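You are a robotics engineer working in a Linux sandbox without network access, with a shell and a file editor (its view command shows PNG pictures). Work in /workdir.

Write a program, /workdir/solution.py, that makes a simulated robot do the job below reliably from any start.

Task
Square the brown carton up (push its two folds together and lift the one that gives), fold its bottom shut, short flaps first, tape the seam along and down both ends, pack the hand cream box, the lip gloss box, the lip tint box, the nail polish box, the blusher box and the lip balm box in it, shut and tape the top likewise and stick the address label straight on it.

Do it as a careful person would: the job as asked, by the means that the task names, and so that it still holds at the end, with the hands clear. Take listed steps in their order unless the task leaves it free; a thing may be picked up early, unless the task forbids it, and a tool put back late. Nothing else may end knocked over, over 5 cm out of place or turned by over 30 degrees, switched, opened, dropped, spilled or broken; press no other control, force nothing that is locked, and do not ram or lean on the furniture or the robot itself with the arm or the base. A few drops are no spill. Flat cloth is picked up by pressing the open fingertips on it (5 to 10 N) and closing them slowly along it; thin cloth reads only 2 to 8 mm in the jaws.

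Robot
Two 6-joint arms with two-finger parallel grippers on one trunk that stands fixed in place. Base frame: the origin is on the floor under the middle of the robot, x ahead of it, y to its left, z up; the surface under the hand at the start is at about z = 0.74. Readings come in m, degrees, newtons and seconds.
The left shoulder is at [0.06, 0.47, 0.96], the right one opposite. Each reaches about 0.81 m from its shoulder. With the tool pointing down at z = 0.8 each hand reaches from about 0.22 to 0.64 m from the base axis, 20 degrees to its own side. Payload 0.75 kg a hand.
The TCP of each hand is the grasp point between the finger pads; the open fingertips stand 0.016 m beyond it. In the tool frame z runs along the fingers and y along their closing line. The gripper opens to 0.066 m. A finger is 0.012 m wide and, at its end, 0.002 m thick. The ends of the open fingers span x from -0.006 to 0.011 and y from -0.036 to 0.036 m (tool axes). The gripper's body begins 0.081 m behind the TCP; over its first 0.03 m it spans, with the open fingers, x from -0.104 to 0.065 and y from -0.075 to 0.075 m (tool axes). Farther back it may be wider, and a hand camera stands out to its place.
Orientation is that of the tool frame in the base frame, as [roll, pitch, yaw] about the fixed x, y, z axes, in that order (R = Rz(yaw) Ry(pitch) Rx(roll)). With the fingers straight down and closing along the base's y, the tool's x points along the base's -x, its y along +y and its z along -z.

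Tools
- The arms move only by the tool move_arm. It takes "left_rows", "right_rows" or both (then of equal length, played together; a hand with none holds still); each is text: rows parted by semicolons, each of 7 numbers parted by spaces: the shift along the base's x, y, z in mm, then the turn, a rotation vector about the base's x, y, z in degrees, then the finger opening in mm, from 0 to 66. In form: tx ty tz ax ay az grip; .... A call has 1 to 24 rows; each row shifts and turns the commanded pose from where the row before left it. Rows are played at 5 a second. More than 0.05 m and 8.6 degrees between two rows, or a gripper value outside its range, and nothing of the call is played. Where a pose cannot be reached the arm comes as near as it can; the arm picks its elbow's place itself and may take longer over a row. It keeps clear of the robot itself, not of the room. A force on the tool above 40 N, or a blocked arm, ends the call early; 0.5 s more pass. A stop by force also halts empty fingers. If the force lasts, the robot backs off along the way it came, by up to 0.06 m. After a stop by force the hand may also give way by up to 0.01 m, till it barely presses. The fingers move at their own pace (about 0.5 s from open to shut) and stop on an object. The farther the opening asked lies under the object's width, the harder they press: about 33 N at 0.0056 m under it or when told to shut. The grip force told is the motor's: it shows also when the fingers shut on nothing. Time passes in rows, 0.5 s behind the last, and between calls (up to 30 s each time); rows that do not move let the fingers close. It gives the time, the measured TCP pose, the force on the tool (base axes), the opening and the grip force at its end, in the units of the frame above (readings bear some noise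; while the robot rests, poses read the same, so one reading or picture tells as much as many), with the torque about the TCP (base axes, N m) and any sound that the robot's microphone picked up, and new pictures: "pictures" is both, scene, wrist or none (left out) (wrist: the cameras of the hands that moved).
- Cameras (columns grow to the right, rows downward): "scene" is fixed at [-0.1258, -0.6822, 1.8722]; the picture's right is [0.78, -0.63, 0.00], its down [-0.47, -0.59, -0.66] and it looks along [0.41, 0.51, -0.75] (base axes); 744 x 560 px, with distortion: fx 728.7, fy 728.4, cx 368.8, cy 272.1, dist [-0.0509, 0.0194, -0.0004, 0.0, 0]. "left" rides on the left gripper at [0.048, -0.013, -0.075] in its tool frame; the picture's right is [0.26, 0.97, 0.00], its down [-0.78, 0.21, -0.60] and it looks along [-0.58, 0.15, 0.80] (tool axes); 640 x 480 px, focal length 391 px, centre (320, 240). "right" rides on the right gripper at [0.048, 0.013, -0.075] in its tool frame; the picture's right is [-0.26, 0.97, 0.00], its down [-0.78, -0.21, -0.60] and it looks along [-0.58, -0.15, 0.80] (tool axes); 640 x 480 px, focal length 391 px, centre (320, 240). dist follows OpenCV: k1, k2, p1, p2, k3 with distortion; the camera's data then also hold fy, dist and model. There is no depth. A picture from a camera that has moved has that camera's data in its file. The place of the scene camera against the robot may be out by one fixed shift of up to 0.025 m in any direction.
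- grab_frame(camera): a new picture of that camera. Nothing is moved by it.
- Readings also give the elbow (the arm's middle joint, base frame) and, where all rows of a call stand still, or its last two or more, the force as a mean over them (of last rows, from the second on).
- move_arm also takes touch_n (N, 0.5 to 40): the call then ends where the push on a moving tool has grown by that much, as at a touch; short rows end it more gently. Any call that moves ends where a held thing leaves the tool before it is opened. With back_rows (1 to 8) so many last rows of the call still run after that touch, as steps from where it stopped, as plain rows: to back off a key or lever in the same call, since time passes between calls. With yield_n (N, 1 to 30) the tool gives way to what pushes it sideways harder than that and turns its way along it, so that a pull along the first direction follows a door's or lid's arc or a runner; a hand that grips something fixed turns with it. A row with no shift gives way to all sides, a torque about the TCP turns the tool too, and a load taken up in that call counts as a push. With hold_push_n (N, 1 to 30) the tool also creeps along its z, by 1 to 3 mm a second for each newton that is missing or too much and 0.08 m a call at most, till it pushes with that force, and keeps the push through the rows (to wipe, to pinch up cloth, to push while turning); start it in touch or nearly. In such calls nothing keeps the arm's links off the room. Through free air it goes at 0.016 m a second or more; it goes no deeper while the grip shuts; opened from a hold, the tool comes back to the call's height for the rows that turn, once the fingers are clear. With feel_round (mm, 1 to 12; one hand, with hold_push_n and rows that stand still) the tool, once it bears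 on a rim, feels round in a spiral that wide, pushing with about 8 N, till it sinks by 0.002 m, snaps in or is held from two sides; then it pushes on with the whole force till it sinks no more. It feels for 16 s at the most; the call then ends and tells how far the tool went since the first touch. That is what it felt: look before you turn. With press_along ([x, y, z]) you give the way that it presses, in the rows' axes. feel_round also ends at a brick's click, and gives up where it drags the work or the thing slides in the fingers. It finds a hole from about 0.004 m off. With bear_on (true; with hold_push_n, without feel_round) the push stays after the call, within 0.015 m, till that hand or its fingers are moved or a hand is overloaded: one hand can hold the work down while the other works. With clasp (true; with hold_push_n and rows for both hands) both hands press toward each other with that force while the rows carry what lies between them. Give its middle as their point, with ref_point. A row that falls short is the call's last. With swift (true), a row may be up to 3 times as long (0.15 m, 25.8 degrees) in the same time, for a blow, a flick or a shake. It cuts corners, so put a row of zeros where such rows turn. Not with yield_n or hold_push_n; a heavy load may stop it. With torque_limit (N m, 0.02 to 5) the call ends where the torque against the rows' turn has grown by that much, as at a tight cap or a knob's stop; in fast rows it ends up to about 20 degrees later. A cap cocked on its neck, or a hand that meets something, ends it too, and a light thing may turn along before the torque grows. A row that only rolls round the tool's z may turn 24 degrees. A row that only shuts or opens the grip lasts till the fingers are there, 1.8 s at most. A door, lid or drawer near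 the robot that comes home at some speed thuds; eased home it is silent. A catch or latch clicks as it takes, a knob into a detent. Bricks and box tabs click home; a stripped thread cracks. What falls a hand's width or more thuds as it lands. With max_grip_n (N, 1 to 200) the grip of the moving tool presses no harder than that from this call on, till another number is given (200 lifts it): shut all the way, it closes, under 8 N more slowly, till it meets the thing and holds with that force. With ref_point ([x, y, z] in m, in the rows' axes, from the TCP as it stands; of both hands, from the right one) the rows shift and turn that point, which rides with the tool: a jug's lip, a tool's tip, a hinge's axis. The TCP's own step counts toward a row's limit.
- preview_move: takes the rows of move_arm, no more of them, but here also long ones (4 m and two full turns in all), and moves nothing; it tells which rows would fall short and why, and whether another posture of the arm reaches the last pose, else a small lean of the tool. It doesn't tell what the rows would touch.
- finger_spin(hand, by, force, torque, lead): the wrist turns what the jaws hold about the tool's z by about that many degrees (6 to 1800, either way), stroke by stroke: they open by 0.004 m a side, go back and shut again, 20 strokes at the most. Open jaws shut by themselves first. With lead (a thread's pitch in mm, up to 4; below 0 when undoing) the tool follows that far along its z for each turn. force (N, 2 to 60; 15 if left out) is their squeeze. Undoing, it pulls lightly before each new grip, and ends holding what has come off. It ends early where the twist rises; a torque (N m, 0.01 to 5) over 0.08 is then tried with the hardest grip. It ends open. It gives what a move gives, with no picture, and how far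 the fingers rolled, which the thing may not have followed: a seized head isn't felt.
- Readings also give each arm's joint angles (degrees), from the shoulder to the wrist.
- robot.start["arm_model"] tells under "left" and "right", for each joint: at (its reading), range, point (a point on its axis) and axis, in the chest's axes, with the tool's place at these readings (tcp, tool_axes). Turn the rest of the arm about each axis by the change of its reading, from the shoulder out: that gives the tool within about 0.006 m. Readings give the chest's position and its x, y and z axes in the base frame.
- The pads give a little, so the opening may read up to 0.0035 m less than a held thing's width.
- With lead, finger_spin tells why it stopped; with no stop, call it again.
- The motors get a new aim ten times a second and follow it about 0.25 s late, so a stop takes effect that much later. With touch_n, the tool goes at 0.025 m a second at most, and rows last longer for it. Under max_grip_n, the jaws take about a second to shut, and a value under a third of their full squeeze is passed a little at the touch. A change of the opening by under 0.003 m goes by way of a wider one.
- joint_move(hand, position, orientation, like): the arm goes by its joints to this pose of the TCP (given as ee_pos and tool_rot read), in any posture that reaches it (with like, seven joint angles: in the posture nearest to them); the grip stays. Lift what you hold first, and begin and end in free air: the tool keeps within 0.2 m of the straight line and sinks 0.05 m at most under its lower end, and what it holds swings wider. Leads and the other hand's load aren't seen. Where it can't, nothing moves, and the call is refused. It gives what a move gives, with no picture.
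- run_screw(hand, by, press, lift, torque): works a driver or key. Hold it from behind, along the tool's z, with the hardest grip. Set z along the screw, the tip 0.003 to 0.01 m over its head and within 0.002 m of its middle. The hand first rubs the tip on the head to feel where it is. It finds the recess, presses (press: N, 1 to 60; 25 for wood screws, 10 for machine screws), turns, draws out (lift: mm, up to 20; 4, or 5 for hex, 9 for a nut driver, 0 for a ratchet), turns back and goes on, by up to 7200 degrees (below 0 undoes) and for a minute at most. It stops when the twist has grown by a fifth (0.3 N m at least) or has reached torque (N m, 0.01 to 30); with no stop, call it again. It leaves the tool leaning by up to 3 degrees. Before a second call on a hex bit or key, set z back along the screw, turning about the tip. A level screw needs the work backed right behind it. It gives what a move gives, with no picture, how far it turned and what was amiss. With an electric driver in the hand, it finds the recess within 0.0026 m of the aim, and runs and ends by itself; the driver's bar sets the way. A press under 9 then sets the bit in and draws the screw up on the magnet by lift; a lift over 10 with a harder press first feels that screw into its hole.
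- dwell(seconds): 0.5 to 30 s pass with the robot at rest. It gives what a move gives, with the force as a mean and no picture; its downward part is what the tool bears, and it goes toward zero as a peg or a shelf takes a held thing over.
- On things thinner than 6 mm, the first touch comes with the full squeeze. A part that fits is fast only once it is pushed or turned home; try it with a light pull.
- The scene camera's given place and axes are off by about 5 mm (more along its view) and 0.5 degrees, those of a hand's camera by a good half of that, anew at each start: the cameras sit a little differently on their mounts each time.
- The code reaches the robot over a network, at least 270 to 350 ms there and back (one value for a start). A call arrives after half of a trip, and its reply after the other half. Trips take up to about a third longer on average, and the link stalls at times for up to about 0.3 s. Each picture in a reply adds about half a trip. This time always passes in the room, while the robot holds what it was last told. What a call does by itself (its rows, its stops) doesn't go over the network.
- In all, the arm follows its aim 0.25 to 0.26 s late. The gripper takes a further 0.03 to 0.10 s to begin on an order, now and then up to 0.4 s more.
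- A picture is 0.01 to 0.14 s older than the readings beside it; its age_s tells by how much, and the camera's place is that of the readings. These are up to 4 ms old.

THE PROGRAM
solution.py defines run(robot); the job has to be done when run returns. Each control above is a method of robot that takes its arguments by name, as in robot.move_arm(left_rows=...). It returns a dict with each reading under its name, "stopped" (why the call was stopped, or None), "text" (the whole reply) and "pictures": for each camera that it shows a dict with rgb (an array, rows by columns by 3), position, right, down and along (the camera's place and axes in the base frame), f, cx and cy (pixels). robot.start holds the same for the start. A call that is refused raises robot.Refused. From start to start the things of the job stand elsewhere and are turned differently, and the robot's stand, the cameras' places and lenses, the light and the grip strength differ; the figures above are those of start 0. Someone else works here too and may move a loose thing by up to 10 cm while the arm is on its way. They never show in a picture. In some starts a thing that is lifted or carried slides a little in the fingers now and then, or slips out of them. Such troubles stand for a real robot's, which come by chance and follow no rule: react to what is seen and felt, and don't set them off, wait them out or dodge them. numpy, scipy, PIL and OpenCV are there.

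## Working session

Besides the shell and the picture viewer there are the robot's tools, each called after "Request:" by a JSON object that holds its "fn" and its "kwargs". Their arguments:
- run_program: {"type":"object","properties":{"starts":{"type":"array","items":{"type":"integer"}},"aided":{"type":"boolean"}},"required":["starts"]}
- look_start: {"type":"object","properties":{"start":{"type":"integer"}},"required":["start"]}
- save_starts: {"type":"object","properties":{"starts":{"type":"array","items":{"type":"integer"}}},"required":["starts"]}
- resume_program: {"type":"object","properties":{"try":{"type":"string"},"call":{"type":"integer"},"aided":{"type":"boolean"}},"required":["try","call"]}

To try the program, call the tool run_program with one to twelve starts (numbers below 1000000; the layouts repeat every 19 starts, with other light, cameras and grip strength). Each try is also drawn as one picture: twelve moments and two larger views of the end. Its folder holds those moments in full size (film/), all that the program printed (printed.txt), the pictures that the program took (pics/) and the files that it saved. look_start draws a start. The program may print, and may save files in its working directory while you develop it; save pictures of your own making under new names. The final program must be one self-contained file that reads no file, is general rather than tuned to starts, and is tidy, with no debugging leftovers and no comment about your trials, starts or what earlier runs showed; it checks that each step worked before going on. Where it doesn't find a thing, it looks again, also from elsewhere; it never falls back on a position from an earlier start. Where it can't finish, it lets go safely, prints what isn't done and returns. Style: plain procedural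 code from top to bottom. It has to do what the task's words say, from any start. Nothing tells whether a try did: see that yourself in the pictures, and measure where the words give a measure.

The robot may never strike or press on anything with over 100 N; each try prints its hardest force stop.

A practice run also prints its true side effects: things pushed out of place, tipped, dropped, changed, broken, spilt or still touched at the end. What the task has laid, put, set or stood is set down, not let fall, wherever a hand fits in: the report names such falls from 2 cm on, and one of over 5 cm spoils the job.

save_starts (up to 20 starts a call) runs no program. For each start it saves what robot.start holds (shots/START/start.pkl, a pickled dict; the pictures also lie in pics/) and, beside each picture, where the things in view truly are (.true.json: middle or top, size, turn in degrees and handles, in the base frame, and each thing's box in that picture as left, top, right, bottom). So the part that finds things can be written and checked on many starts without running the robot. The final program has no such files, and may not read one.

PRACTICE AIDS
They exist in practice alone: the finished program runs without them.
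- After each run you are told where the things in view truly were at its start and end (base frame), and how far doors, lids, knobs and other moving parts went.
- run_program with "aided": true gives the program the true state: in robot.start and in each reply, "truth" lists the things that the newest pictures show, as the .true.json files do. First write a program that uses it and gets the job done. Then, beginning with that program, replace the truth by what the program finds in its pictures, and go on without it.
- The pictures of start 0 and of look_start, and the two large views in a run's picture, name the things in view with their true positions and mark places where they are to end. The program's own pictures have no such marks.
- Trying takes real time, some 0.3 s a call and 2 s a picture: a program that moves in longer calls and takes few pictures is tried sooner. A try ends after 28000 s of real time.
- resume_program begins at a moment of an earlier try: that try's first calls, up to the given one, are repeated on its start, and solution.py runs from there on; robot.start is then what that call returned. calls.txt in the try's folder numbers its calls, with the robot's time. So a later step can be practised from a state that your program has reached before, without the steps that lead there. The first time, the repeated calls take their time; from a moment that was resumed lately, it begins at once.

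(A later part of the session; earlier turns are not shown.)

```bash
cd /workdir/dev; cat i_tape.py j_pack.py
```

```text
# ---------------------------------------------------------------- the tape gun

# In the gun's axes: x from the handle to the roller, z from the side plate to the roll.
ROLLER, ROLL, HANDLE = vec(0.1415, -0.0505, 0), vec(0.037, 0.0085, 0), vec(-0.040, -0.017, 0)
ROLLER_RADIUS, HANDLE_WIDTH, GUN_WEIGHT = 0.012, 0.023, 4.5
GUN_BALLS = np.array([[*ROLLER[:2], 0.012, 0.02], [*ROLLER[:2], -0.012, 0.02], [*ROLL, 0.06], [0.105, -0.03, 0, 0.03],
                      [-0.14, -0.017, 0, 0.022], [-0.1, -0.017, 0, 0.022]])


def gun_blocks(at, axes):
    """Boxes round the handle, the roll and the head of the gun as it lies."""
    parts = (((-0.088, -0.017, 0), (0.065, 0.016, 0.016)), (ROLL, (0.054, 0.054, 0.03)), ((0.115, -0.03, 0), (0.04, 0.035, 0.03)))
    return joined([block(at + axes @ centre, bearing(axes[:, 0]), half) for centre, half in parts])


def gun_hold(pitch):
    """The tool's pose in the gun's axes, when the gun has swung down between the fingertips by an angle."""
    R = tool(vec(np.sin(pitch), 0, -np.cos(pitch)), x=EX)
    return tip_pose(HANDLE - 0.012 * EZ, R, (0.003, 0, TIP - 0.003))


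def hold_gun(hold):
    S["hold"] = hold
    S["held"]["right"] = np.column_stack([(GUN_BALLS[:, :3] - hold[0]) @ hold[1], GUN_BALLS[:, 3]])


def gun_way(at, axes):
    """The right hand's way from the gun's handle up to where the gun hangs beside the carton.

    Where the wrist cannot roll far enough, the fingers turn the gun a little as they shut."""
    hold, up = gun_hold(rad(8)), vec(0.38, -0.26, 1.06)
    for slew in rad(np.arange(0, -26, -2.5)):
        R = rot_z(slew) @ axes
        grasp = at + axes @ HANDLE + R @ (hold[0] - HANDLE), R @ hold[1]
        way = [grasp, shifted(grasp, 0.06 * EZ + 0.01 * R[:, 0]), shifted(grasp, 0.15 * EZ + 0.04 * R[:, 0]), (up, grasp[1])]
        if track_through("right", way) is not None:
            return way + [(up, tool(-EZ, x=heading(rad(a)))) for a in (-60, -140)]
    raise Unfinished("the tape gun lies out of reach")


def take_gun():
    """Lift the gun by its handle; in a light grip its head swings down until the handle rests on the gripper."""
    for _ in range(4):
        see_gun()
        way = gun_way(*S["gun"])
        enter({"right": [shifted(way[0], 0.09 * EZ)]}, {"right": 0.066}, pictures="wrist")
        score, gun = find_gun([snap("right")], S["gun"])
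        if score < 0.3 or norm(gun[0] - S["gun"][0]) > 0.012:
            continue
        move({"right": way[:1]}, 0.06, {"right": 0.05}, rest=1)
        set_grip("right", 0, max_grip_n=23)
        if holds("right", HANDLE_WIDTH):
            del S["things"]["gun"]
            S["source"]["right"], S["push"]["right"] = way, GUN_WEIGHT * EZ
            move({"right": way[1:3]}, 0.06)
            if holds("right", HANDLE_WIDTH):
                hold_gun(gun_hold(rad(42)))
                move({"right": way[3:]}, 0.12)
            if holds("right", HANDLE_WIDTH):
                return set_grip("right", 0, 0, max_grip_n=200)
        let_go("right")
    raise Unfinished("the tape gun cannot be picked up")


def put_gun_back():
    """Set the gun's head down first, and lower the handle until it lies on its side."""
    way = S["source"]["right"]
    move({"right": way[:1:-1]}, 0.12, rest=1)
    trim("right")
    move({"right": way[1:2]}, 0.05)
    relax()
    move({"right": way[:1]}, 0.04, rest=1)
    S["things"]["gun"] = gun_blocks(*S["gun"])
    let_go("right", 0.05, 0.09)


def gun_pose(roller, seam, lean, hold=None):
    """The tool's pose for a place of the roller, with the handle leaning along the way it is drawn.

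    A gun that has hardly swung down in the fingers is held aslant, to keep the wrist bent."""
    hold = hold or S["hold"]
    slant = min(0, np.arctan2(hold[1][0, 2], -hold[1][2, 2]) - rad(34))
    x, y = -EZ * np.cos(lean) - seam * np.sin(lean), EZ * np.sin(lean) - seam * np.cos(lean)
    axes = np.column_stack([x, y, np.cross(x, y)]) @ rot_y(slant)
    return roller + axes @ (hold[0] - ROLLER), axes @ hold[1]


def lid(box):
    """The middle of the shut flaps' upper face, the direction of the seam, and the one across it to the far side."""
    seam = long_axis(box)
    return box["at"] + EZ * (DEEP + BOARD) / 2, seam, np.cross(seam, EZ)


def straddle(box, along):
    """The left hand's way down on both long flaps, one finger on each."""
    top, seam, _ = lid(box)
    R = tool(-EZ * np.cos(rad(35)) - seam * np.sin(rad(35)), x=seam)
    return [tip_pose(top + seam * along + EZ * up, R, (0.008, 0, TIP)) for up in (0.075, 0.03, 0.0)]


def beside_seam(box):
    """The left hand's way down on the far flap alone, leaning away from the gun's way."""
    top, seam, far = lid(box)
    R = tool(-EZ * np.cos(rad(50)) - unit(far + 0.1 * seam) * np.sin(rad(50)), x=0.3 * seam - far)
    point = top + 0.06 * far + 0.02 * seam
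    return [tip_pose(point + by, R, (-0.002, 0, TIP)) for by in (0.035 * EZ + 0.05 * seam + 0.02 * far, 0.02 * EZ, 0)]


def roll(along, up, lean, forward=0.0, down=0.0, speed=0.03, rest=0):
    """Take the roller to a place by the seam, pushing as told. Returns how far it is off, along and up."""
    top, seam, _ = lid(S["box"])
    S["push"]["right"] = forward * seam + (GUN_WEIGHT - down) * EZ
    move({"right": [gun_pose(top + seam * along + EZ * up, seam, rad(lean))]}, speed, rest=rest)
    if width("right") < HANDLE_WIDTH / 2:
        let_go("right")
        raise Unfinished("the tape gun has slipped out of the hand")
    (p, R), (p0, R0) = where("right"), aim("right")
    arm = (ROLLER - S["hold"][0]) @ S["hold"][1]
    miss = p + R @ arm - p0 - R0 @ arm
    return miss @ seam, miss[2]


END = OUTER[0] + ROLLER_RADIUS
# The roller's way: along the seam, height above the lid, lean of the gun.
TAPE_WAY = ((-END - 0.035, -0.02, 0), (-END - 0.02, -0.032, -3), (-END, 0.024, 0), (-0.03, 0.012, 10),
            (0.04, 0.012, 25), (0.09, 0.012, 50), (0.112, 0.012, 56), (END, -0.04, 50), (END + 0.005, -0.072, 48),
            (END, -0.072, 26), (0.15, -0.06, 26), (0.15, 0.04, 25))


def placed(box, place, seam):
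    return dict(box, at=vec(*place[:2], box["at"][2]), R=rot_z(wrap(seam - bearing(long_axis(box)))) @ box["R"])


def taping_room(box, least=-0.01):
    """How much room the carton has on the table, and the hands have for taping it; -1 if it is under the least."""
    top, seam, _ = lid(box)
    ground = np.vstack([rim(top, bearing(seam), OUTER[[0, 2]]), rim(top, bearing(seam), (END + 0.018, 0.03))])
    room = min(room_for(ground), (top + OUTER[0] * seam)[0] - 0.27)
    way = [gun_pose(top + seam * along + EZ * up, seam, rad(lean), gun_hold(rad(50))) for along, up, lean in TAPE_WAY]
    for paths, step in (({"right": way}, 0.2), ({"left": beside_seam(box)}, 0.03), ({"left": straddle(box, 0.075)}, 0.03)):
        if room < least:
            return -1.0
        room = min(room, merit(paths, leave_out=("carton", "gun"), step=step))
    return room


def taping_place():
    """The place and the heading of the seam at which the gun can be drawn over the carton best, and the room there."""
    def drawback(place):
        return 0.005 * abs(place[1] - rad(148)) + 0.02 * norm(place[0][:2] - (0.38, 0))

    places = sorted(((vec(x, y, TABLE), rad(seam)) for x in np.arange(0.34, 0.425, 0.015)
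                     for y in np.arange(-0.09, 0.08, 0.012) for seam in (135, 142, 150, 158, 166)), key=drawback)
    best, room = places[0], -0.02
    for place in places:
        least = room + drawback(place) - drawback(best)
        if least < 0.015:
            there = min(taping_room(placed(sheared(S["box"], np.pi / 2), *place), least), 0.015)
            if there > least:
                best, room = place, there
    return best, room


def press_to_wall(along, up, lean, side):
    """Press the roller on an end wall; the gun twists in the fingers, and the aim follows it."""
    for force in (3, 8, 8):
        along = side * max(side * (along + roll(along, up, lean, -side * force, rest=2)[0]), END - 0.028)
    return along


def see_hold():
    """Measure how the gun hangs in the fingers, by the left hand's camera."""
    top, seam, _ = lid(S["box"])
    score, hold = find_hold([snap("left")])
    if score < 0.3:
        gun = top - 0.15 * seam + 0.1 * EZ
        score, hold = find_hold(look({"left": (gun + 0.3 * seam + 0.12 * EZ, gun)}))
    if score < 0.2:
        raise Unfinished("the tape gun is not to be seen in the hand")
    hold_gun(hold)


def tape_up_first_wall():
    """Press the tape's end on the wall, roll it up and bring the roller down on the lid. Returns its height there."""
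    sag = -roll(-END - 0.02, -0.032, -3, rest=1)[1]
    along = press_to_wall(-END, -0.032 + sag, -3, -1)
    for up in (-0.018, -0.003):
        roll(along, up + sag, -3, 8)
    along = roll(-END, sag, -3, 2, rest=1)[0]
    roll(along - END, 0.024 + sag, 0)
    roll(along - 0.08, 0.024 + sag, 0)
    up = ROLLER_RADIUS + roll(along - 0.08, ROLLER_RADIUS, 0, 0, 10, rest=1)[1]
    roll(-0.03, up, 10, 0, 10)
    return up


def tape_down_last_wall():
    """Roll the tape round the rim and down the wall, and tip the gun until its blade cuts it."""
    S["heard"] = ""
    roll(END, -0.002, 56, 0, 2)
    along = press_to_wall(END, -0.002, 56, 1)
    roll(along, -0.02, 54, -8)
    sag = min(-roll(along, -0.034, 50, -8)[1], 0.008)
    roll(END + 0.005, -0.036, 50)
    for off, lean in ((0.004, 48), (0.004, 40), (0.004, 33), (0.004, 26), (-0.004, 26), (-0.008, 20)):
        if "snap" not in S["heard"]:
            roll(END + off, sag - 0.072, lean)
    roll(0.15, -0.06, 26, speed=0.06)
    roll(0.15, 0.04, 25, speed=0.08)


def draw_tape():
    """Hold the long flaps shut, and draw the tape up one end wall, along the seam and down the other."""
    box = S["box"]
    top, seam, far = lid(box)
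    move({"right": [gun_pose(top - seam * 0.16 - far * 0.12 + 0.02 * EZ, seam, 0.1),
                    gun_pose(top - seam * 0.15 - 0.02 * EZ, seam, 0)]}, 0.12, rest=1)
    trim("right")
    way = straddle(box, 0.075)
    enter({"left": way}, {"left": 0.066}, pictures="wrist")
    see_hold()
    if norm(aim("left")[0] - way[0][0]) > 0.01:
        enter({"left": way})
    for pose, force in zip(way[1:], (5, 14)):
        S["push"]["left"] = -force * EZ
        move({"left": [pose]}, 0.06)
    box["flaps"][upper_flaps(box)[1]] = np.pi / 2
    up = tape_up_first_wall()
    S["push"]["left"], way = np.zeros(3), beside_seam(box)
    move({"left": [shifted(aim("left"), 0.03 * EZ + 0.02 * seam)]}, 0.08)
    move({"left": way[:2]}, 0.08, {"left": 0})
    S["push"]["left"] = -16 * EZ
    move({"left": way[2:]}, 0.04, rest=2)
    for along, _, lean in TAPE_WAY[4:7]:
        roll(along, up, lean, 0, 10)
    tape_down_last_wall()
    S["push"]["left"] = np.zeros(3)
    move({"left": [shifted(aim("left"), 0.06 * EZ - 0.04 * aim("left")[1][:, 2])]})
    park("left")
    move({"right": [gun_pose(top + seam * 0.12 - far * 0.03 + EZ * 0.05, seam, rad(15)),
                    gun_pose(top - seam * 0.05 - far * 0.12 + EZ * 0.05, seam, 0.1)]}, 0.12)


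def taped(shot, middles, across):
    """At which of some places a face of the carton is much browner than at its sides, or hidden."""
    pixels = project(shot["camera"], middles[:, None] + np.outer((-0.055, -0.008, 0.008, 0.055), across))
    warm, hidden = sample(shot["warm"], pixels), sample(S["fingers"][shot["name"]], pixels[:, 1], 1.0) > 0
    bare = np.nanmedian(warm[:, [0, 3]]) if np.isfinite(warm[:, [0, 3]]).any() else 0.0
    return hidden | (warm[:, 1:3].min(1) > bare + 0.12)


def tape_shows():
    """Whether the tape is seen along the seam and down both ends. Glare may hide it from one side."""
    top, seam, far = lid(S["box"])
    on_seam, on_ends = np.zeros(24, bool), []
    for h in HANDS:
        end = SIDE[h] * seam
        shot, = look({h: (top + 0.24 * end + 0.09 * SIDE[h] * far + 0.12 * EZ, top + 0.08 * end - 0.02 * EZ)})
        on_seam |= taped(shot, top + np.outer(np.linspace(-0.095, 0.095, 24), seam), far)
        on_ends.append(taped(shot, top + OUTER[0] * end - np.outer(np.linspace(0.006, 0.028, 8), EZ), far))
    return on_seam.mean() > 0.8 and min(map(np.mean, on_ends)) > 0.6


def tape_seam():
    """Tape the upper seam, and once more if the first strip falls short."""
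    short, long = upper_flaps(S["box"])
    for _ in range(2):
        park("left")
        take_gun()
        draw_tape()
        put_gun_back()
        S["box"]["flaps"][short + long] = np.pi / 2
        see_box(shears=(-3, 0, 3))
        if tape_shows():
            return
        see_box(long)
        place_for_taping()
    raise Unfinished("the tape does not hold the seam")


def place_for_taping(enough=0.006):
    """Shove the carton to where the gun can be drawn over it, unless it has enough room already."""
    if taping_room(S["box"]) > enough:
        return
    goal, wanted = taping_place()
    for attempt in range(4):
        if taping_room(S["box"]) > min(wanted - 0.005 - 0.002 * attempt, enough):
            return
        shove(*goal)
        see_box()


def shut_upper_end():
    """Fold the short flaps and then the long ones, each pair again if it springs back too far.

    A short flap that stands up a little would jam the long ones."""
    short, long = upper_flaps(S["box"])
    for least in (80, 80, 77, 77, 74, 70):
        flaps = S["box"]["flaps"]
        if flaps[short].min() < rad(least) and flaps[long].max() < rad(25):
            if abs(long_axis(S["box"])[0]) > 0.5:
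                shove(bench(), rad(90))
                see_box()
            fold_short_flaps()
            see_box(short + long, (-3, 0, 3) if upside_down(S["box"]) else (0,))
        if S["box"]["flaps"][short].min() > rad(least) or S["box"]["flaps"][long].max() > rad(25):
            place_for_taping()
            fold_long_flaps()
            see_box(long)
            if S["box"]["flaps"][long].min() > rad(least - 44):
                return place_for_taping(-0.004)
            see_box(short)
    raise Unfinished("the flaps do not stay down")


def turn_over():
    """Turn the carton with the taped bottom onto its side, and then upright."""
    for _ in range(4):
        box, start = S["box"], bench() + 0.03 * EX
        if not upside_down(box):
            break
        if abs(long_axis(box)[0]) > 0.25 or norm((box["at"] - start)[:2]) > 0.03:
            shove(start, rad(90))
            see_box()
        else:
            tumble(bench())
            over = resting(dict(S["box"], R=turn(EY * np.pi / 2) @ S["box"]["R"]))
            see_box(others=[box, over])
    if upside_down(S["box"]):
        raise Unfinished("the carton does not turn over")
    if not standing(S["box"]):
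        stand_on_bench()


# ---------------------------------------------------------------- packing

# Size (width, length, height), place along the carton, height of what it lies on, lean of the hand there.
# The stack stands in the middle, between the inner flaps, where the upper ones can be pushed down past it.
GOODS = {"hand cream box": (vec(0.038, 0.110, 0.034), 0.002, -0.003, 5),
         "lip gloss box": (vec(0.026, 0.110, 0.026), -0.077, 0.0, 22),
         "lip tint box": (vec(0.028, 0.100, 0.028), -0.042, 0.0, 10),
         "nail polish box": (vec(0.034, 0.078, 0.034), 0.050, 0.0, 10),
         "blusher box": (vec(0.054, 0.060, 0.024), 0.0, 0.030, 3),
         "lip balm box": (vec(0.026, 0.078, 0.026), 0.0, 0.054, 3)}
FLOOR = TABLE + 0.0065


def place_in_carton(name):
    """Where a box is let go in the carton: its middle, the heading of its length, and its slant."""
    size, along, under, lean = GOODS[name]
    seam, side = long_axis(S["box"]), -1 if along < 0.01 else 1
    edge = S["box"]["at"] * (1, 1, 0) + seam * (along - side * size[0] / 2) + EZ * (FLOOR + under + 0.005)
    slant = turn(np.cross(seam, EZ) * side * rad(lean))
    return edge + slant @ (seam * side * size[0] / 2 + EZ * size[2] / 2), bearing(seam) - np.pi / 2, slant


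def carrying_ways(name, place, tilt, flip):
    """The left hand's way down to a box and up again, and the one down to its new place."""
    (at, yaw), (middle, new_yaw, slant) = S["goods"][name], place
    down = -EZ * np.cos(tilt) + heading(yaw) * np.sin(tilt)
    grasp = tip_pose(at + EZ * (GOODS[name][0][2] / 2 - 0.013), tool(down, x=-flip * heading(yaw)))
    R = slant @ rot_z(new_yaw - yaw)
    put = middle + R @ (grasp[0] - at), R @ grasp[1]
    over = shifted(put, 0.06 * slant[:, 2])
    top = over[0] + (0.93 - over[0][2]) * EZ + 0.02 * EY, turn(-0.2 * EX) @ over[1]
    return [shifted(grasp, -0.07 * down), grasp, shifted(grasp, 0.07 * EZ)], [top, over, put]


def best_attitude(name, place):
    """The hand's attitude that leaves the most room for taking a box to a place, and that room."""
    rooms = {(rad(tilt), flip): min(0.006, *(merit({"left": way}) for way in carrying_ways(name, place, rad(tilt), flip)))
             for tilt in (0, 7, 14, 21, 28) for flip in (1, -1)}
    return max(rooms.items(), key=lambda item: item[1])


def pick_up(name, place):
    """Lift a box. Returns the way to its new place, or None if the box was not where it had been."""
    size, (attitude, _) = GOODS[name][0], best_attitude(name, place)
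    enter({"left": carrying_ways(name, place, *attitude)[0]}, {"left": 0.066}, pictures="wrist")
    if not check_good(snap("left"), name):
        return None
    pick, put = carrying_ways(name, place, *attitude)
    move({"left": [shifted(pick[1], 0.03 * EZ), pick[1]]}, 0.06, {"left": min(0.066, size[0] + 0.022)}, rest=1)
    set_grip("left", 0)
    if not holds("left", size[0]):
        let_go("left", min(0.066, size[0] + 0.022))
        return None
    del S["things"][name]
    S["source"]["left"] = pick
    move({"left": pick[2:]}, 0.08)
    S["held"]["left"] = np.array([[x, 0, 0.018, 0.024] for x in (-0.035, 0, 0.035)])
    return put


def bring(name, put):
    """Take the held box to the start of its way down. False if it was lost."""
    if holds("left", GOODS[name][0][0]):
        enter({"left": put})
    if holds("left", GOODS[name][0][0]):
        return True
    let_go("left")
    return False


def set_down(name, put):
    """Lower the held box to its place and let it go; where it comes down on a neighbour, try beside it."""
    size, along = GOODS[name][:2]
    move({"left": put[1:2]}, 0.08)
    for shift in (0, 0.007, -0.007):
        pose = shifted(put[2], shift * np.sign(along) * long_axis(S["box"]))
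        move({"left": [shifted(pose, 0.04 * EZ)] * (shift != 0) + [pose]}, 0.04, rest=1)
        if lag("left")[2] < 0.011:
            break
    else:
        move({"left": [shifted(put[2], lag("left")[2] * EZ)]}, 0.04, rest=1)
    set_grip("left", min(0.066, size[0] + 0.008))
    S["held"]["left"] = np.zeros((0, 4))
    del S["source"]["left"]
    move({"left": put[1::-1]}, 0.08)


def watch_carton():
    """Post the right hand where its camera sees the carton, clear of the left hand's ways."""
    at = S["box"]["at"]
    look({"right": (at + vec(-0.06, -0.29, 0.27), at + 0.04 * EZ)})


def follow_carton(put):
    """The way down, after making sure of the carton's place by the right hand's camera."""
    before = S["box"]
    score, box = fit_box([snap("right")], before, 0.021, (-4, 0, 4), (0,), ())
    if score > 0.33:
        S["box"] = box if norm(box["at"] - before["at"]) > 0.004 else before
        return [carried(pose, before, S["box"]) for pose in put]
    park("left")
    see_box()
    watch_carton()
    put = [carried(pose, before, S["box"]) for pose in put]
    enter({"left": put})
    return put


def pack(name):
    for _ in range(5):
        put = pick_up(name, place_in_carton(name))
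        if put is not None:
            if bring(name, put):
                return set_down(name, follow_carton(put))
            if lies_in_carton(name):
                return
        see_goods([name])
    raise Unfinished("the %s cannot be picked up" % name)


def covered(name, place):
    """Whether the spread flaps of a carton at a place would keep the hand from a box."""
    box = S["box"]
    S["box"] = dict(placed(box, place, rad(90)), flaps=rad([90] * 4 + [-72] * 4))
    _, room = best_attitude(name, place_in_carton(name))
    S["box"] = box
    return room < -0.005


def lay_aside(name):
    """Move a box to a free place on the table, between the tray and the robot."""
    size = GOODS[name][0]
    places = [(vec(x, y, TABLE + size[2] / 2 + 0.002), -np.pi / 2, np.eye(3)) for y in (0.3, 0.36, 0.24) for x in (0.26, 0.24, 0.28)]
    places = [p for p in places if room_for(rim(p[0], 0, size[:2] / 2)) > 0.015]
    for _ in range(3 if places else 0):
        place = max(places, key=lambda p: best_attitude(name, p)[1])
        put = pick_up(name, place)
        if put is not None and bring(name, put):
            set_down(name, put)
            return note_good(name, vec(*place[0][:2], 0))
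        see_goods([name])


def pack_all():
    """Spread the top flaps, and put the six boxes in. One that the flaps would cover is laid aside first."""
    place = bench(-0.025)
    for name in GOODS:
        if covered(name, place):
            park("right")
            lay_aside(name)
    for _ in range(2):
        at = S["box"]["at"]
        if abs(long_axis(S["box"])[0]) > 0.2 or norm((at - place)[:2]) > 0.025 or at[1] < -0.033:
            shove(place, rad(90))
            see_box(range(4, 8))
    for _ in range(3):
        pairs = [pair for pair in upper_flaps(S["box"]) if S["box"]["flaps"][pair].max() > rad(-45)]
        for pair in pairs:
            spread_pair(pair)
        if pairs:
            see_box(range(4, 8), (-3, 0, 3))
    watch_carton()
    for name in GOODS:
        pack(name)
    see_box(range(4, 8))
```

```bash
cd /workdir/dev; cat k_label.py l_things.py m_job.py
```

```text
# ---------------------------------------------------------------- the label

LABEL = vec(0.114, 0.076)
LABEL_PINCH, LABEL_ASIDE = 0.038, 0.015


def label_pinch(point, along, pitch, skew):
    """The right hand's pose with the label's near end between its fingertips; the label runs along and down."""
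    ahead, up = along * np.cos(rad(pitch)) - EZ * np.sin(rad(pitch)), along * np.sin(rad(pitch)) + EZ * np.cos(rad(pitch))
    return tip_pose(point, tool(ahead * np.cos(skew) + np.cross(EZ, along) * np.sin(skew), y=up))


def label_ways(skew):
    """The right hand's way to the label and off the feeder, and the one down to the carton and off it."""
    middle, along = S["label"][0], heading(S["label"][1])
    grasp = label_pinch(middle - LABEL_PINCH * along, along, 40, skew)
    top, seam, far = lid(S["box"])
    take = [shifted(grasp, up * EZ - back * along) for back, up in ((0.03, 0.03), (0.03, 0), (0, 0), (0.02, 0.02), (0.03, 0.12))]
    lay = [label_pinch(top - LABEL_ASIDE * far - back * seam + up * EZ, seam, 25, skew)
           for back, up in ((0.019, 0.13), (0.019, 0.06), (0.029, 0.035), (0.036, 0.012), (0.076, 0.02), (0.126, 0.052))]
    return take, lay


def take_label(take):
    """Pinch the end of the label that juts out of the feeder and peel it off."""
    enter({"right": take}, {"right": 0.03})
    move({"right": take[1:2]}, 0.05, rest=1)
    trim("right")
    move({"right": take[2:3]}, 0.04, rest=1)
    set_grip("right", 0)
    move({"right": take[3:]}, 0.04)
    along = heading(S["label"][1])
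    hang = along * np.cos(0.9) - EZ * np.sin(0.9)
    S["held"]["right"] = np.array([[*((hang * d + np.cross(EZ, along) * w) @ take[2][1] + TIP * EZ), 0.022]
                                   for d in (0.02, 0.075) for w in (-0.02, 0.02)])


def label_in_hand(shot):
    """Whether a picture shows white paper hanging from the right hand's fingertips."""
    (p, R), (_, seam, far) = aim("right"), lid(S["box"])
    points = np.array([p + TIP * R[:, 2] + d * (seam * np.cos(0.7) - EZ * np.sin(0.7)) + w * far
                       for d in np.linspace(0.02, 0.07, 8) for w in (-0.015, 0, 0.015, 0.025)])
    pixels = project(shot["camera"], points)
    white = (abs(sample(shot["warm"], pixels, 1.0)) < 0.22) & (sample(shot["light"], pixels, 0.0) > 4.4)
    return white.mean() > 0.3


def fetch_label():
    """Bring the label over the carton, with the left hand ready beside it. Returns the right hand's way down."""
    _, seam, far = lid(S["box"])
    for _ in range(3):
        park("left")
        see_label()
        skew = max(rad([-40, -47, -54, -60, -32, -24]),
                   key=lambda a: min(0.015, *(merit({"right": way}, leave_out=("carton",)) for way in label_ways(a))))
        take, lay = label_ways(skew)
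        take_label(take)
        enter({"right": lay})
        ready = shifted(straddle(S["box"], 0.09)[0], -LABEL_ASIDE * far)
        enter({"left": [ready]}, {"left": 0.066}, pictures="wrist")
        if label_in_hand(snap("left")):
            return lay
        park("left")
        if not label_on_feeder():
            enter({"left": [ready]})
            return lay
        let_go("right")
    raise Unfinished("the label does not come off the feeder")


def stick_label():
    """Lay the label along the seam, far end first, and press it down from that end on."""
    top, seam, far = lid(S["box"])
    lay = fetch_label()
    press = [shifted(pose, -LABEL_ASIDE * far) for pose in straddle(S["box"], 0.04)]
    move({"right": lay[1:4]}, 0.03, rest=1)
    move({"left": press[:2]}, 0.06, {"left": 0.05})
    S["push"]["left"] = -8 * EZ
    move({"left": press[2:]}, 0.04, rest=2)
    set_grip("right", 0.012)
    S["held"]["right"] = np.zeros((0, 4))
    move({"right": lay[4:]}, 0.03, rest=1)
    for along in (-0.028, -0.056, -0.078, -0.098):
        relax()
        move({"left": [shifted(press[2], 0.015 * EZ + along * seam)]}, 0.06)
        S["push"]["left"] = -8 * EZ
        move({"left": [shifted(press[2], along * seam)]}, 0.04, rest=2)
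    relax()
    move({"left": press[:1]}, 0.06)
    score, x = find_block(both_views(top), vec(*LABEL / 2, 0.0001), top[2] + 0.001, [top - LABEL_ASIDE * far], 0.03,
                          bearing(seam) + rad(np.arange(-20, 21, 4)))
    if score < 0.25 or abs(wrap(x[2] - bearing(seam))) > rad(10):
        raise Unfinished("the label does not lie straight on the carton")


# ---------------------------------------------------------------- finding the goods, the gun and the label

# Hue (degrees), how far it may be off, and the least strength of each colour.
COLOURS = {"hand cream box": (-148, 28, 0.15), "lip gloss box": (25, 13, 0.2), "lip tint box": (2, 11, 0.45),
           "nail polish box": (62, 16, 0.25), "blusher box": (-42, 11, 0.3), "lip balm box": (150, 28, 0.15),
           "gun": (-3, 14, 0.45)}
GOODS_TRAY, TOOL_TRAY, FEEDER = vec(0.115, 0.15, 0.0065), vec(0.14, 0.18, 0.0065), vec(0.06, 0.059, 0.037)
TRAY_FLOOR, LABEL_HEIGHT = TABLE + 0.005, TABLE + 0.08


def colour_mask(shot, name):
    """The pixels of a thing's colour, after balancing on what has been palest in this camera's pictures."""
    if "hue" not in shot:
        logs = np.log(cv2.GaussianBlur(shot["rgb"].astype(np.float32), (0, 0), 1.3) + 8)
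        hue = logs[..., 0] - logs[..., 1] + 1j * (logs[..., 2] - logs[..., 1])
        pale = np.where((abs(hue) < 0.4) & (shot["rgb"].max(2) < 250), logs.min(2), 0)
        white, whites = hue[pale >= np.percentile(pale, 93)], S["whites"][shot["name"]]
        whites.append((np.median(white.real), np.median(white.imag)))
        shot["hue"] = hue - complex(*np.median(whites, 0))
    angle, spread, least = COLOURS[name]
    turned = shot["hue"] * np.exp(-1j * rad(angle))
    return ((abs(np.angle(turned)) < rad(spread)) & (turned.real > least) & (shot["light"] > 3.2)).astype(np.uint8)


def blobs(shots, colour, z, area):
    """The middles of patches of a colour in the pictures, taken to lie at a height; those nearest to an area first."""
    found = []
    for shot in shots:
        mask = cv2.morphologyEx(colour_mask(shot, colour), cv2.MORPH_OPEN, np.ones((3, 3)))
        mask = cv2.morphologyEx(mask, cv2.MORPH_CLOSE, np.ones((9, 9)))
        for contour in cv2.findContours(mask, cv2.RETR_EXTERNAL, cv2.CHAIN_APPROX_SIMPLE)[0]:
            hull = on_level(shot["camera"], cv2.convexHull(contour)[:, 0], z)[:, :2].astype(np.float32)
            m = cv2.moments(hull)
            if 0.2 * area < m["m00"] < 3.5 * area:
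                found.append((abs(np.log(m["m00"] / area)), vec(m["m10"], m["m01"]) / m["m00"]))
    middles = []
    for _, middle in sorted(found, key=lambda item: item[0]):
        if middle[0] < 0.75 and all(norm(middle - other) > 0.015 for other in middles):
            middles.append(middle)
    return middles[:3]


def share_of(shots, colour, points):
    """The share of the points that show a colour, in the picture where it is greatest."""
    return max(sample(colour_mask(s, colour).astype(np.float32), project(s["camera"], points), 0.0).mean() for s in shots)


def find_block(shots, half, z, places, reach, yaws=None, colour=None):
    """The best fit (score, x y yaw) of an upright box near some places, if wanted of a colour."""
    def model(x):
        return box_shape(block(vec(x[0], x[1], z), x[2], half), min(0.012, half[0] / 4))

    yaws = rad(np.arange(0, 180, 6)) if yaws is None else yaws
    starts = [vec(*place[:2], yaw) for place in places for yaw in yaws]
    best = (0.0, None)
    for x in scan(shots, model, starts, grid(reach, 0.004), 4, 8):
        score, x = refine(shots, model, x, (0.001, 0.001, 0.01))
        if colour:
            top = np.column_stack([rim(x, x[2], 0.7 * half[:2]), np.full(24, z + half[2])])
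            score *= min(1, 0.3 + share_of(shots, colour, top))
        best = max(best, (score, x), key=lambda item: item[0])
    return best


def find_good(shots, name):
    """The best fit of one of the goods among the patches of its colour, away from the gun's red handle."""
    size = GOODS[name][0]
    places = [p for p in blobs(shots, name, TRAY_FLOOR + 0.8 * size[2], 1.3 * size[0] * size[1])
              if norm(p - (S["gun"][0] + S["gun"][1] @ HANDLE)[:2]) > 0.13]
    return find_block(shots, size / 2, TRAY_FLOOR + size[2] / 2, places, 0.2 * size[1], colour=name)


def ring(centre, radius, count=36):
    a = np.arange(count) * 2 * np.pi / count
    return centre + radius * np.column_stack([np.cos(a), np.sin(a), 0 * a]), np.column_stack([-np.sin(a), np.cos(a), 0 * a])


def line(a, b, count=12):
    return np.linspace(a, b, count), np.tile(unit(np.subtract(b, a)), (count, 1))


def gun_outline(edge_on=False):
    """The gun's edges in its own axes: the roll with its hub, the roller, the tape between them and the handle."""
    face = 0.024 * EZ
    handle = box_shape(block((-0.0885, -0.0185, 0), 0, (0.065, 0.011, 0.0165)), 0.008)
    lines = [handle[:2], ring(ROLL + face, 0.054), ring(ROLL + face, 0.038), ring(ROLL - face, 0.054),
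             ring(ROLLER + face, ROLLER_RADIUS, 12), line(vec(0.086, 0.03, 0) + face, vec(0.131, -0.054, 0) + face)]
    if edge_on:
        lines += [line(p - face, p + face, 8) for p in (ROLL - 0.055 * EX, ROLL + 0.055 * EX, ROLLER + ROLLER_RADIUS * EX)]
    solid = [block(ROLL, rad(a), (0.037, 0.037, 0.023)) for a in (0, 30, 60)]
    return (*joined(lines), joined([handle[2]] + solid))


def moved(shape, at, axes):
    points, along, (centres, box_axes, halves) = shape
    return at + points @ axes.T, along @ axes.T, (at + centres @ axes.T, box_axes @ axes.T, halves)


def find_gun(shots, near=None):
    """The best fit (score, place and axes) of the gun lying on its side, near a guess or with a red patch for its hub."""
    outline, z = gun_outline(), TRAY_FLOOR + 0.029

    def pose(x):
        return vec(x[0], x[1], z) - rot_z(x[2]) @ ROLL, rot_z(x[2])

    def model(x):
        return moved(outline, *pose(x))

    if near is None:
        hubs = blobs(shots, "gun", z + 0.024, 0.0045)
        starts = [vec(*hub, yaw) for hub in hubs for yaw in rad(np.arange(0, 360, 6))]
    else:
        starts = [vec(*(near[0] + near[1] @ ROLL)[:2], bearing(near[1][:, 0]) + a) for a in rad([-3, 0, 3])]
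    if not starts:
        return 0.0, None
    score, x = best_fit(shots, model, scan(shots, model, starts, grid(0.025, 0.005), 4), (0.001, 0.001, 0.01))
    return score, pose(x)


def find_label(shots, near, reach):
    """The best fit (score, middle and heading) of the label on its feeder, round a guess."""
    sheet = box_shape(block((0, 0, 0), 0, (*LABEL / 2, 0.0001)), 0.004)
    feeder = box_shape(block((0.025, 0, -0.0005 - FEEDER[2]), 0, FEEDER))
    outline = (*joined([sheet[:2], feeder[:2]]), feeder[2])

    def model(x):
        return moved(outline, vec(x[0], x[1], LABEL_HEIGHT), rot_z(x[2]))

    starts = [vec(*near[0][:2], near[1] + a) for a in rad(np.arange(-30, 31, 5))]
    score, x = best_fit(shots, model, scan(shots, model, starts, grid(reach, 0.005), 4), (0.001, 0.001, 0.01))
    return score, (vec(x[0], x[1], LABEL_HEIGHT), x[2])


def find_hold(shots):
    """The best fit (score, the tool's pose in the gun's axes) of the gun as it hangs in the right hand."""
    outline, (p, R) = gun_outline(True), where("right")

    def hold(x):
        return shifted(gun_hold(x[0]), vec(x[1], 0, x[2]))

    def model(x):
        axes = R @ hold(x)[1].T
        return moved(outline, p - axes @ hold(x)[0], axes)

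    starts = [vec(pitch, a, b) for pitch in rad(np.arange(8, 64, 2)) for a in (-0.014, -0.007, 0, 0.007) for b in (-0.007, 0, 0.007)]
    starts.sort(key=lambda x: -edge_score(shots, model(x), 5)[0])
    score, x = best_fit(shots, model, starts[:4], (0.004, 0.001, 0.001))
    return score, hold(x)


def view_down(hand, target):
    return look({hand: (target + vec(-0.1, 0.02 * SIDE[hand], 0.32), target)})


def sweep(hand):
    """Places to look at on a hand's side of the table."""
    return [vec(x, y * SIDE[hand], TABLE) for x, y in ((0.47, 0.32), (0.45, 0.48), (0.47, 0.17), (0.32, 0.35), (0.6, 0.33), (0.33, 0.1))]


def see_gun():
    """Look for the gun where it lay, and then all over its side of the table."""
    for target in ([S["gun"][0]] if "gun" in S else []) + sweep("right"):
        shots = view_down("right", target)
        score, gun = find_gun(shots)
        if score > 0.45:
            S["gun"], S["things"]["gun"] = gun, gun_blocks(*gun)
            return shots
    raise Unfinished("the tape gun is not to be seen")


def see_label():
    """Look for the label where it was, or beside the gun."""
    at, axes = S["gun"]
    near = S.get("label", (at - 0.14 * axes[:, 1], bearing(axes[:, 0])))
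    for shift in ((0, 0), (0, -0.08), (-0.08, 0.04), (0.08, 0.04)):
        shots = view_down("right", near[0] + (*shift, 0))
        score, label = find_label(shots, near, 0.13)
        if score > 0.45:
            middle, yaw = S["label"] = label
            S["things"]["feeder"] = block(middle + 0.009 * heading(yaw) - 0.037 * EZ, yaw, (0.075, 0.06, 0.038))
            return shots
    raise Unfinished("the label is not to be seen")


def label_on_feeder():
    """Whether the left camera, from across the table, still shows something white on the feeder."""
    middle, yaw = S["label"]
    shot, = look({"left": (vec(0.3, 0.05, 1.15), middle)})
    points = np.column_stack([rim(middle + 0.02 * heading(yaw), yaw, (0.025, 0.025)), np.full(24, middle[2])])
    return np.mean(sample(shot["light"], project(shot["camera"], points), 0.0) > 4.4) > 0.5


def note_good(name, x):
    """Keep a good's place, with its length pointing away from the left shoulder."""
    size, yaw = GOODS[name][0], x[2] + np.pi / 2
    beside = "goods tray" in S["things"] and gap_to_boxes(vec(x[0], x[1], TRAY_FLOOR, 0)[None], S["things"]["goods tray"]) > 0
    at = vec(x[0], x[1], (TABLE if beside else TRAY_FLOOR) + size[2] / 2)
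    before = S["goods"][name][1] if name in S["goods"] and abs(np.cos(yaw - S["goods"][name][1])) > 0.97 else -0.5
    S["goods"][name] = at, yaw + np.pi * (np.cos(yaw - before) < 0)
    S["things"][name] = block(at, x[2], size / 2)


def check_good(shot, name):
    """Measure a good's place anew from just above it. False if it is no longer there."""
    (at, yaw), size = S["goods"][name], GOODS[name][0]
    score, x = find_block([shot], size / 2, at[2], [at], 0.014, yaw - np.pi / 2 + rad([-8, -4, 0, 4, 8]), name)
    if score > 0.3 and norm(x[:2] - at[:2]) < 0.018:
        note_good(name, x)
        return True
    return False


def see_goods(names):
    """Look for some of the goods; each next view is of where those that were found lie, or else of a new place."""
    known = [S["goods"][name][0] for name in names if name in S["goods"]]
    targets, shots, best = known[:1] + sweep("left"), [], {name: (0.0, None) for name in names}
    for k in range(len(targets) + 1):
        found = [x for score, x in best.values() if score > 0.4]
        if len(found) == len(names) and (known or k > 1):
            break
        shots += view_down("left", vec(*np.mean(found, 0)[:2], TABLE) if k == 1 and found else targets[max(k - 1, 0)])
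        best = {name: max(best[name], find_good(shots[-1:], name), key=lambda fit: fit[0]) for name in names}
    for name, (score, x) in best.items():
        if score < 0.28:
            raise Unfinished("the %s is not to be seen" % name)
        note_good(name, x)
    return shots


def lies_in_carton(name):
    """Whether a patch of a good's colour is seen inside the carton."""
    at = S["box"]["at"]
    shots = look({"left": (at + vec(-0.03, 0.05, 0.27), at)})
    return any(norm(p - at[:2]) < 0.09 for p in blobs(shots, name, FLOOR + 0.04, 0.0015))


def see_things():
    """Find the gun, the label, the goods and the trays that they lie on."""
    shots = see_gun() + see_label()
    at, axes = S["gun"]
    _, x = find_block(shots, TOOL_TRAY, TABLE + TOOL_TRAY[2], [at - 0.07 * axes[:, 1]], 0.1,
                      bearing(axes[:, 1]) + rad(np.arange(-20, 21, 5)))
    S["things"]["tool tray"] = block((x[0], x[1], TABLE + TOOL_TRAY[2]), x[2], TOOL_TRAY)
    park("right")
    shots = see_goods(list(GOODS))
    _, x = find_block(shots[:3], GOODS_TRAY, TABLE + GOODS_TRAY[2], [np.median([at for at, _ in S["goods"].values()], 0)], 0.06)
    S["things"]["goods tray"] = block((x[0], x[1], TABLE + GOODS_TRAY[2]), x[2], GOODS_TRAY)


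# ---------------------------------------------------------------- the job

def put_down_what_is_held():
    """Take the gun, or a box that is on its way, back to where it came from."""
    S["push"]["left"] = np.zeros(3)
    if "left" in S["source"]:
        way = S["source"]["left"]
        enter({"left": way[2:]})
        move({"left": way[1:2]}, 0.05, rest=1)
    let_go("left")
    if "right" in S["source"]:
        park("left")
        rise("right", 0.12)
        put_gun_back()
    let_go("right")


STEPS = (("find the carton", survey), ("find the goods, the gun and the label", see_things),
         ("square the carton", square_carton), ("fold the bottom", shut_upper_end), ("tape the bottom", tape_seam),
         ("turn the carton over", turn_over), ("pack the goods", pack_all), ("fold the top", shut_upper_end),
         ("tape the top", tape_seam), ("stick the label on", stick_label))


def run(robot):
    begin(robot)
    for k, (_, step) in enumerate(STEPS):
        try:
            step()
        except (Unfinished, robot.Refused) as trouble:
            print("Stopped: %s. Not done: %s." % (trouble, "; ".join(words for words, _ in STEPS[k:])))
            try:
                put_down_what_is_held()
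            except (Unfinished, robot.Refused) as trouble:
                print("The hands could not be emptied: %s." % trouble)
            break
    try:
        park(*HANDS)
    except (Unfinished, robot.Refused) as trouble:
        print("The hands are not parked: %s." % trouble)
```

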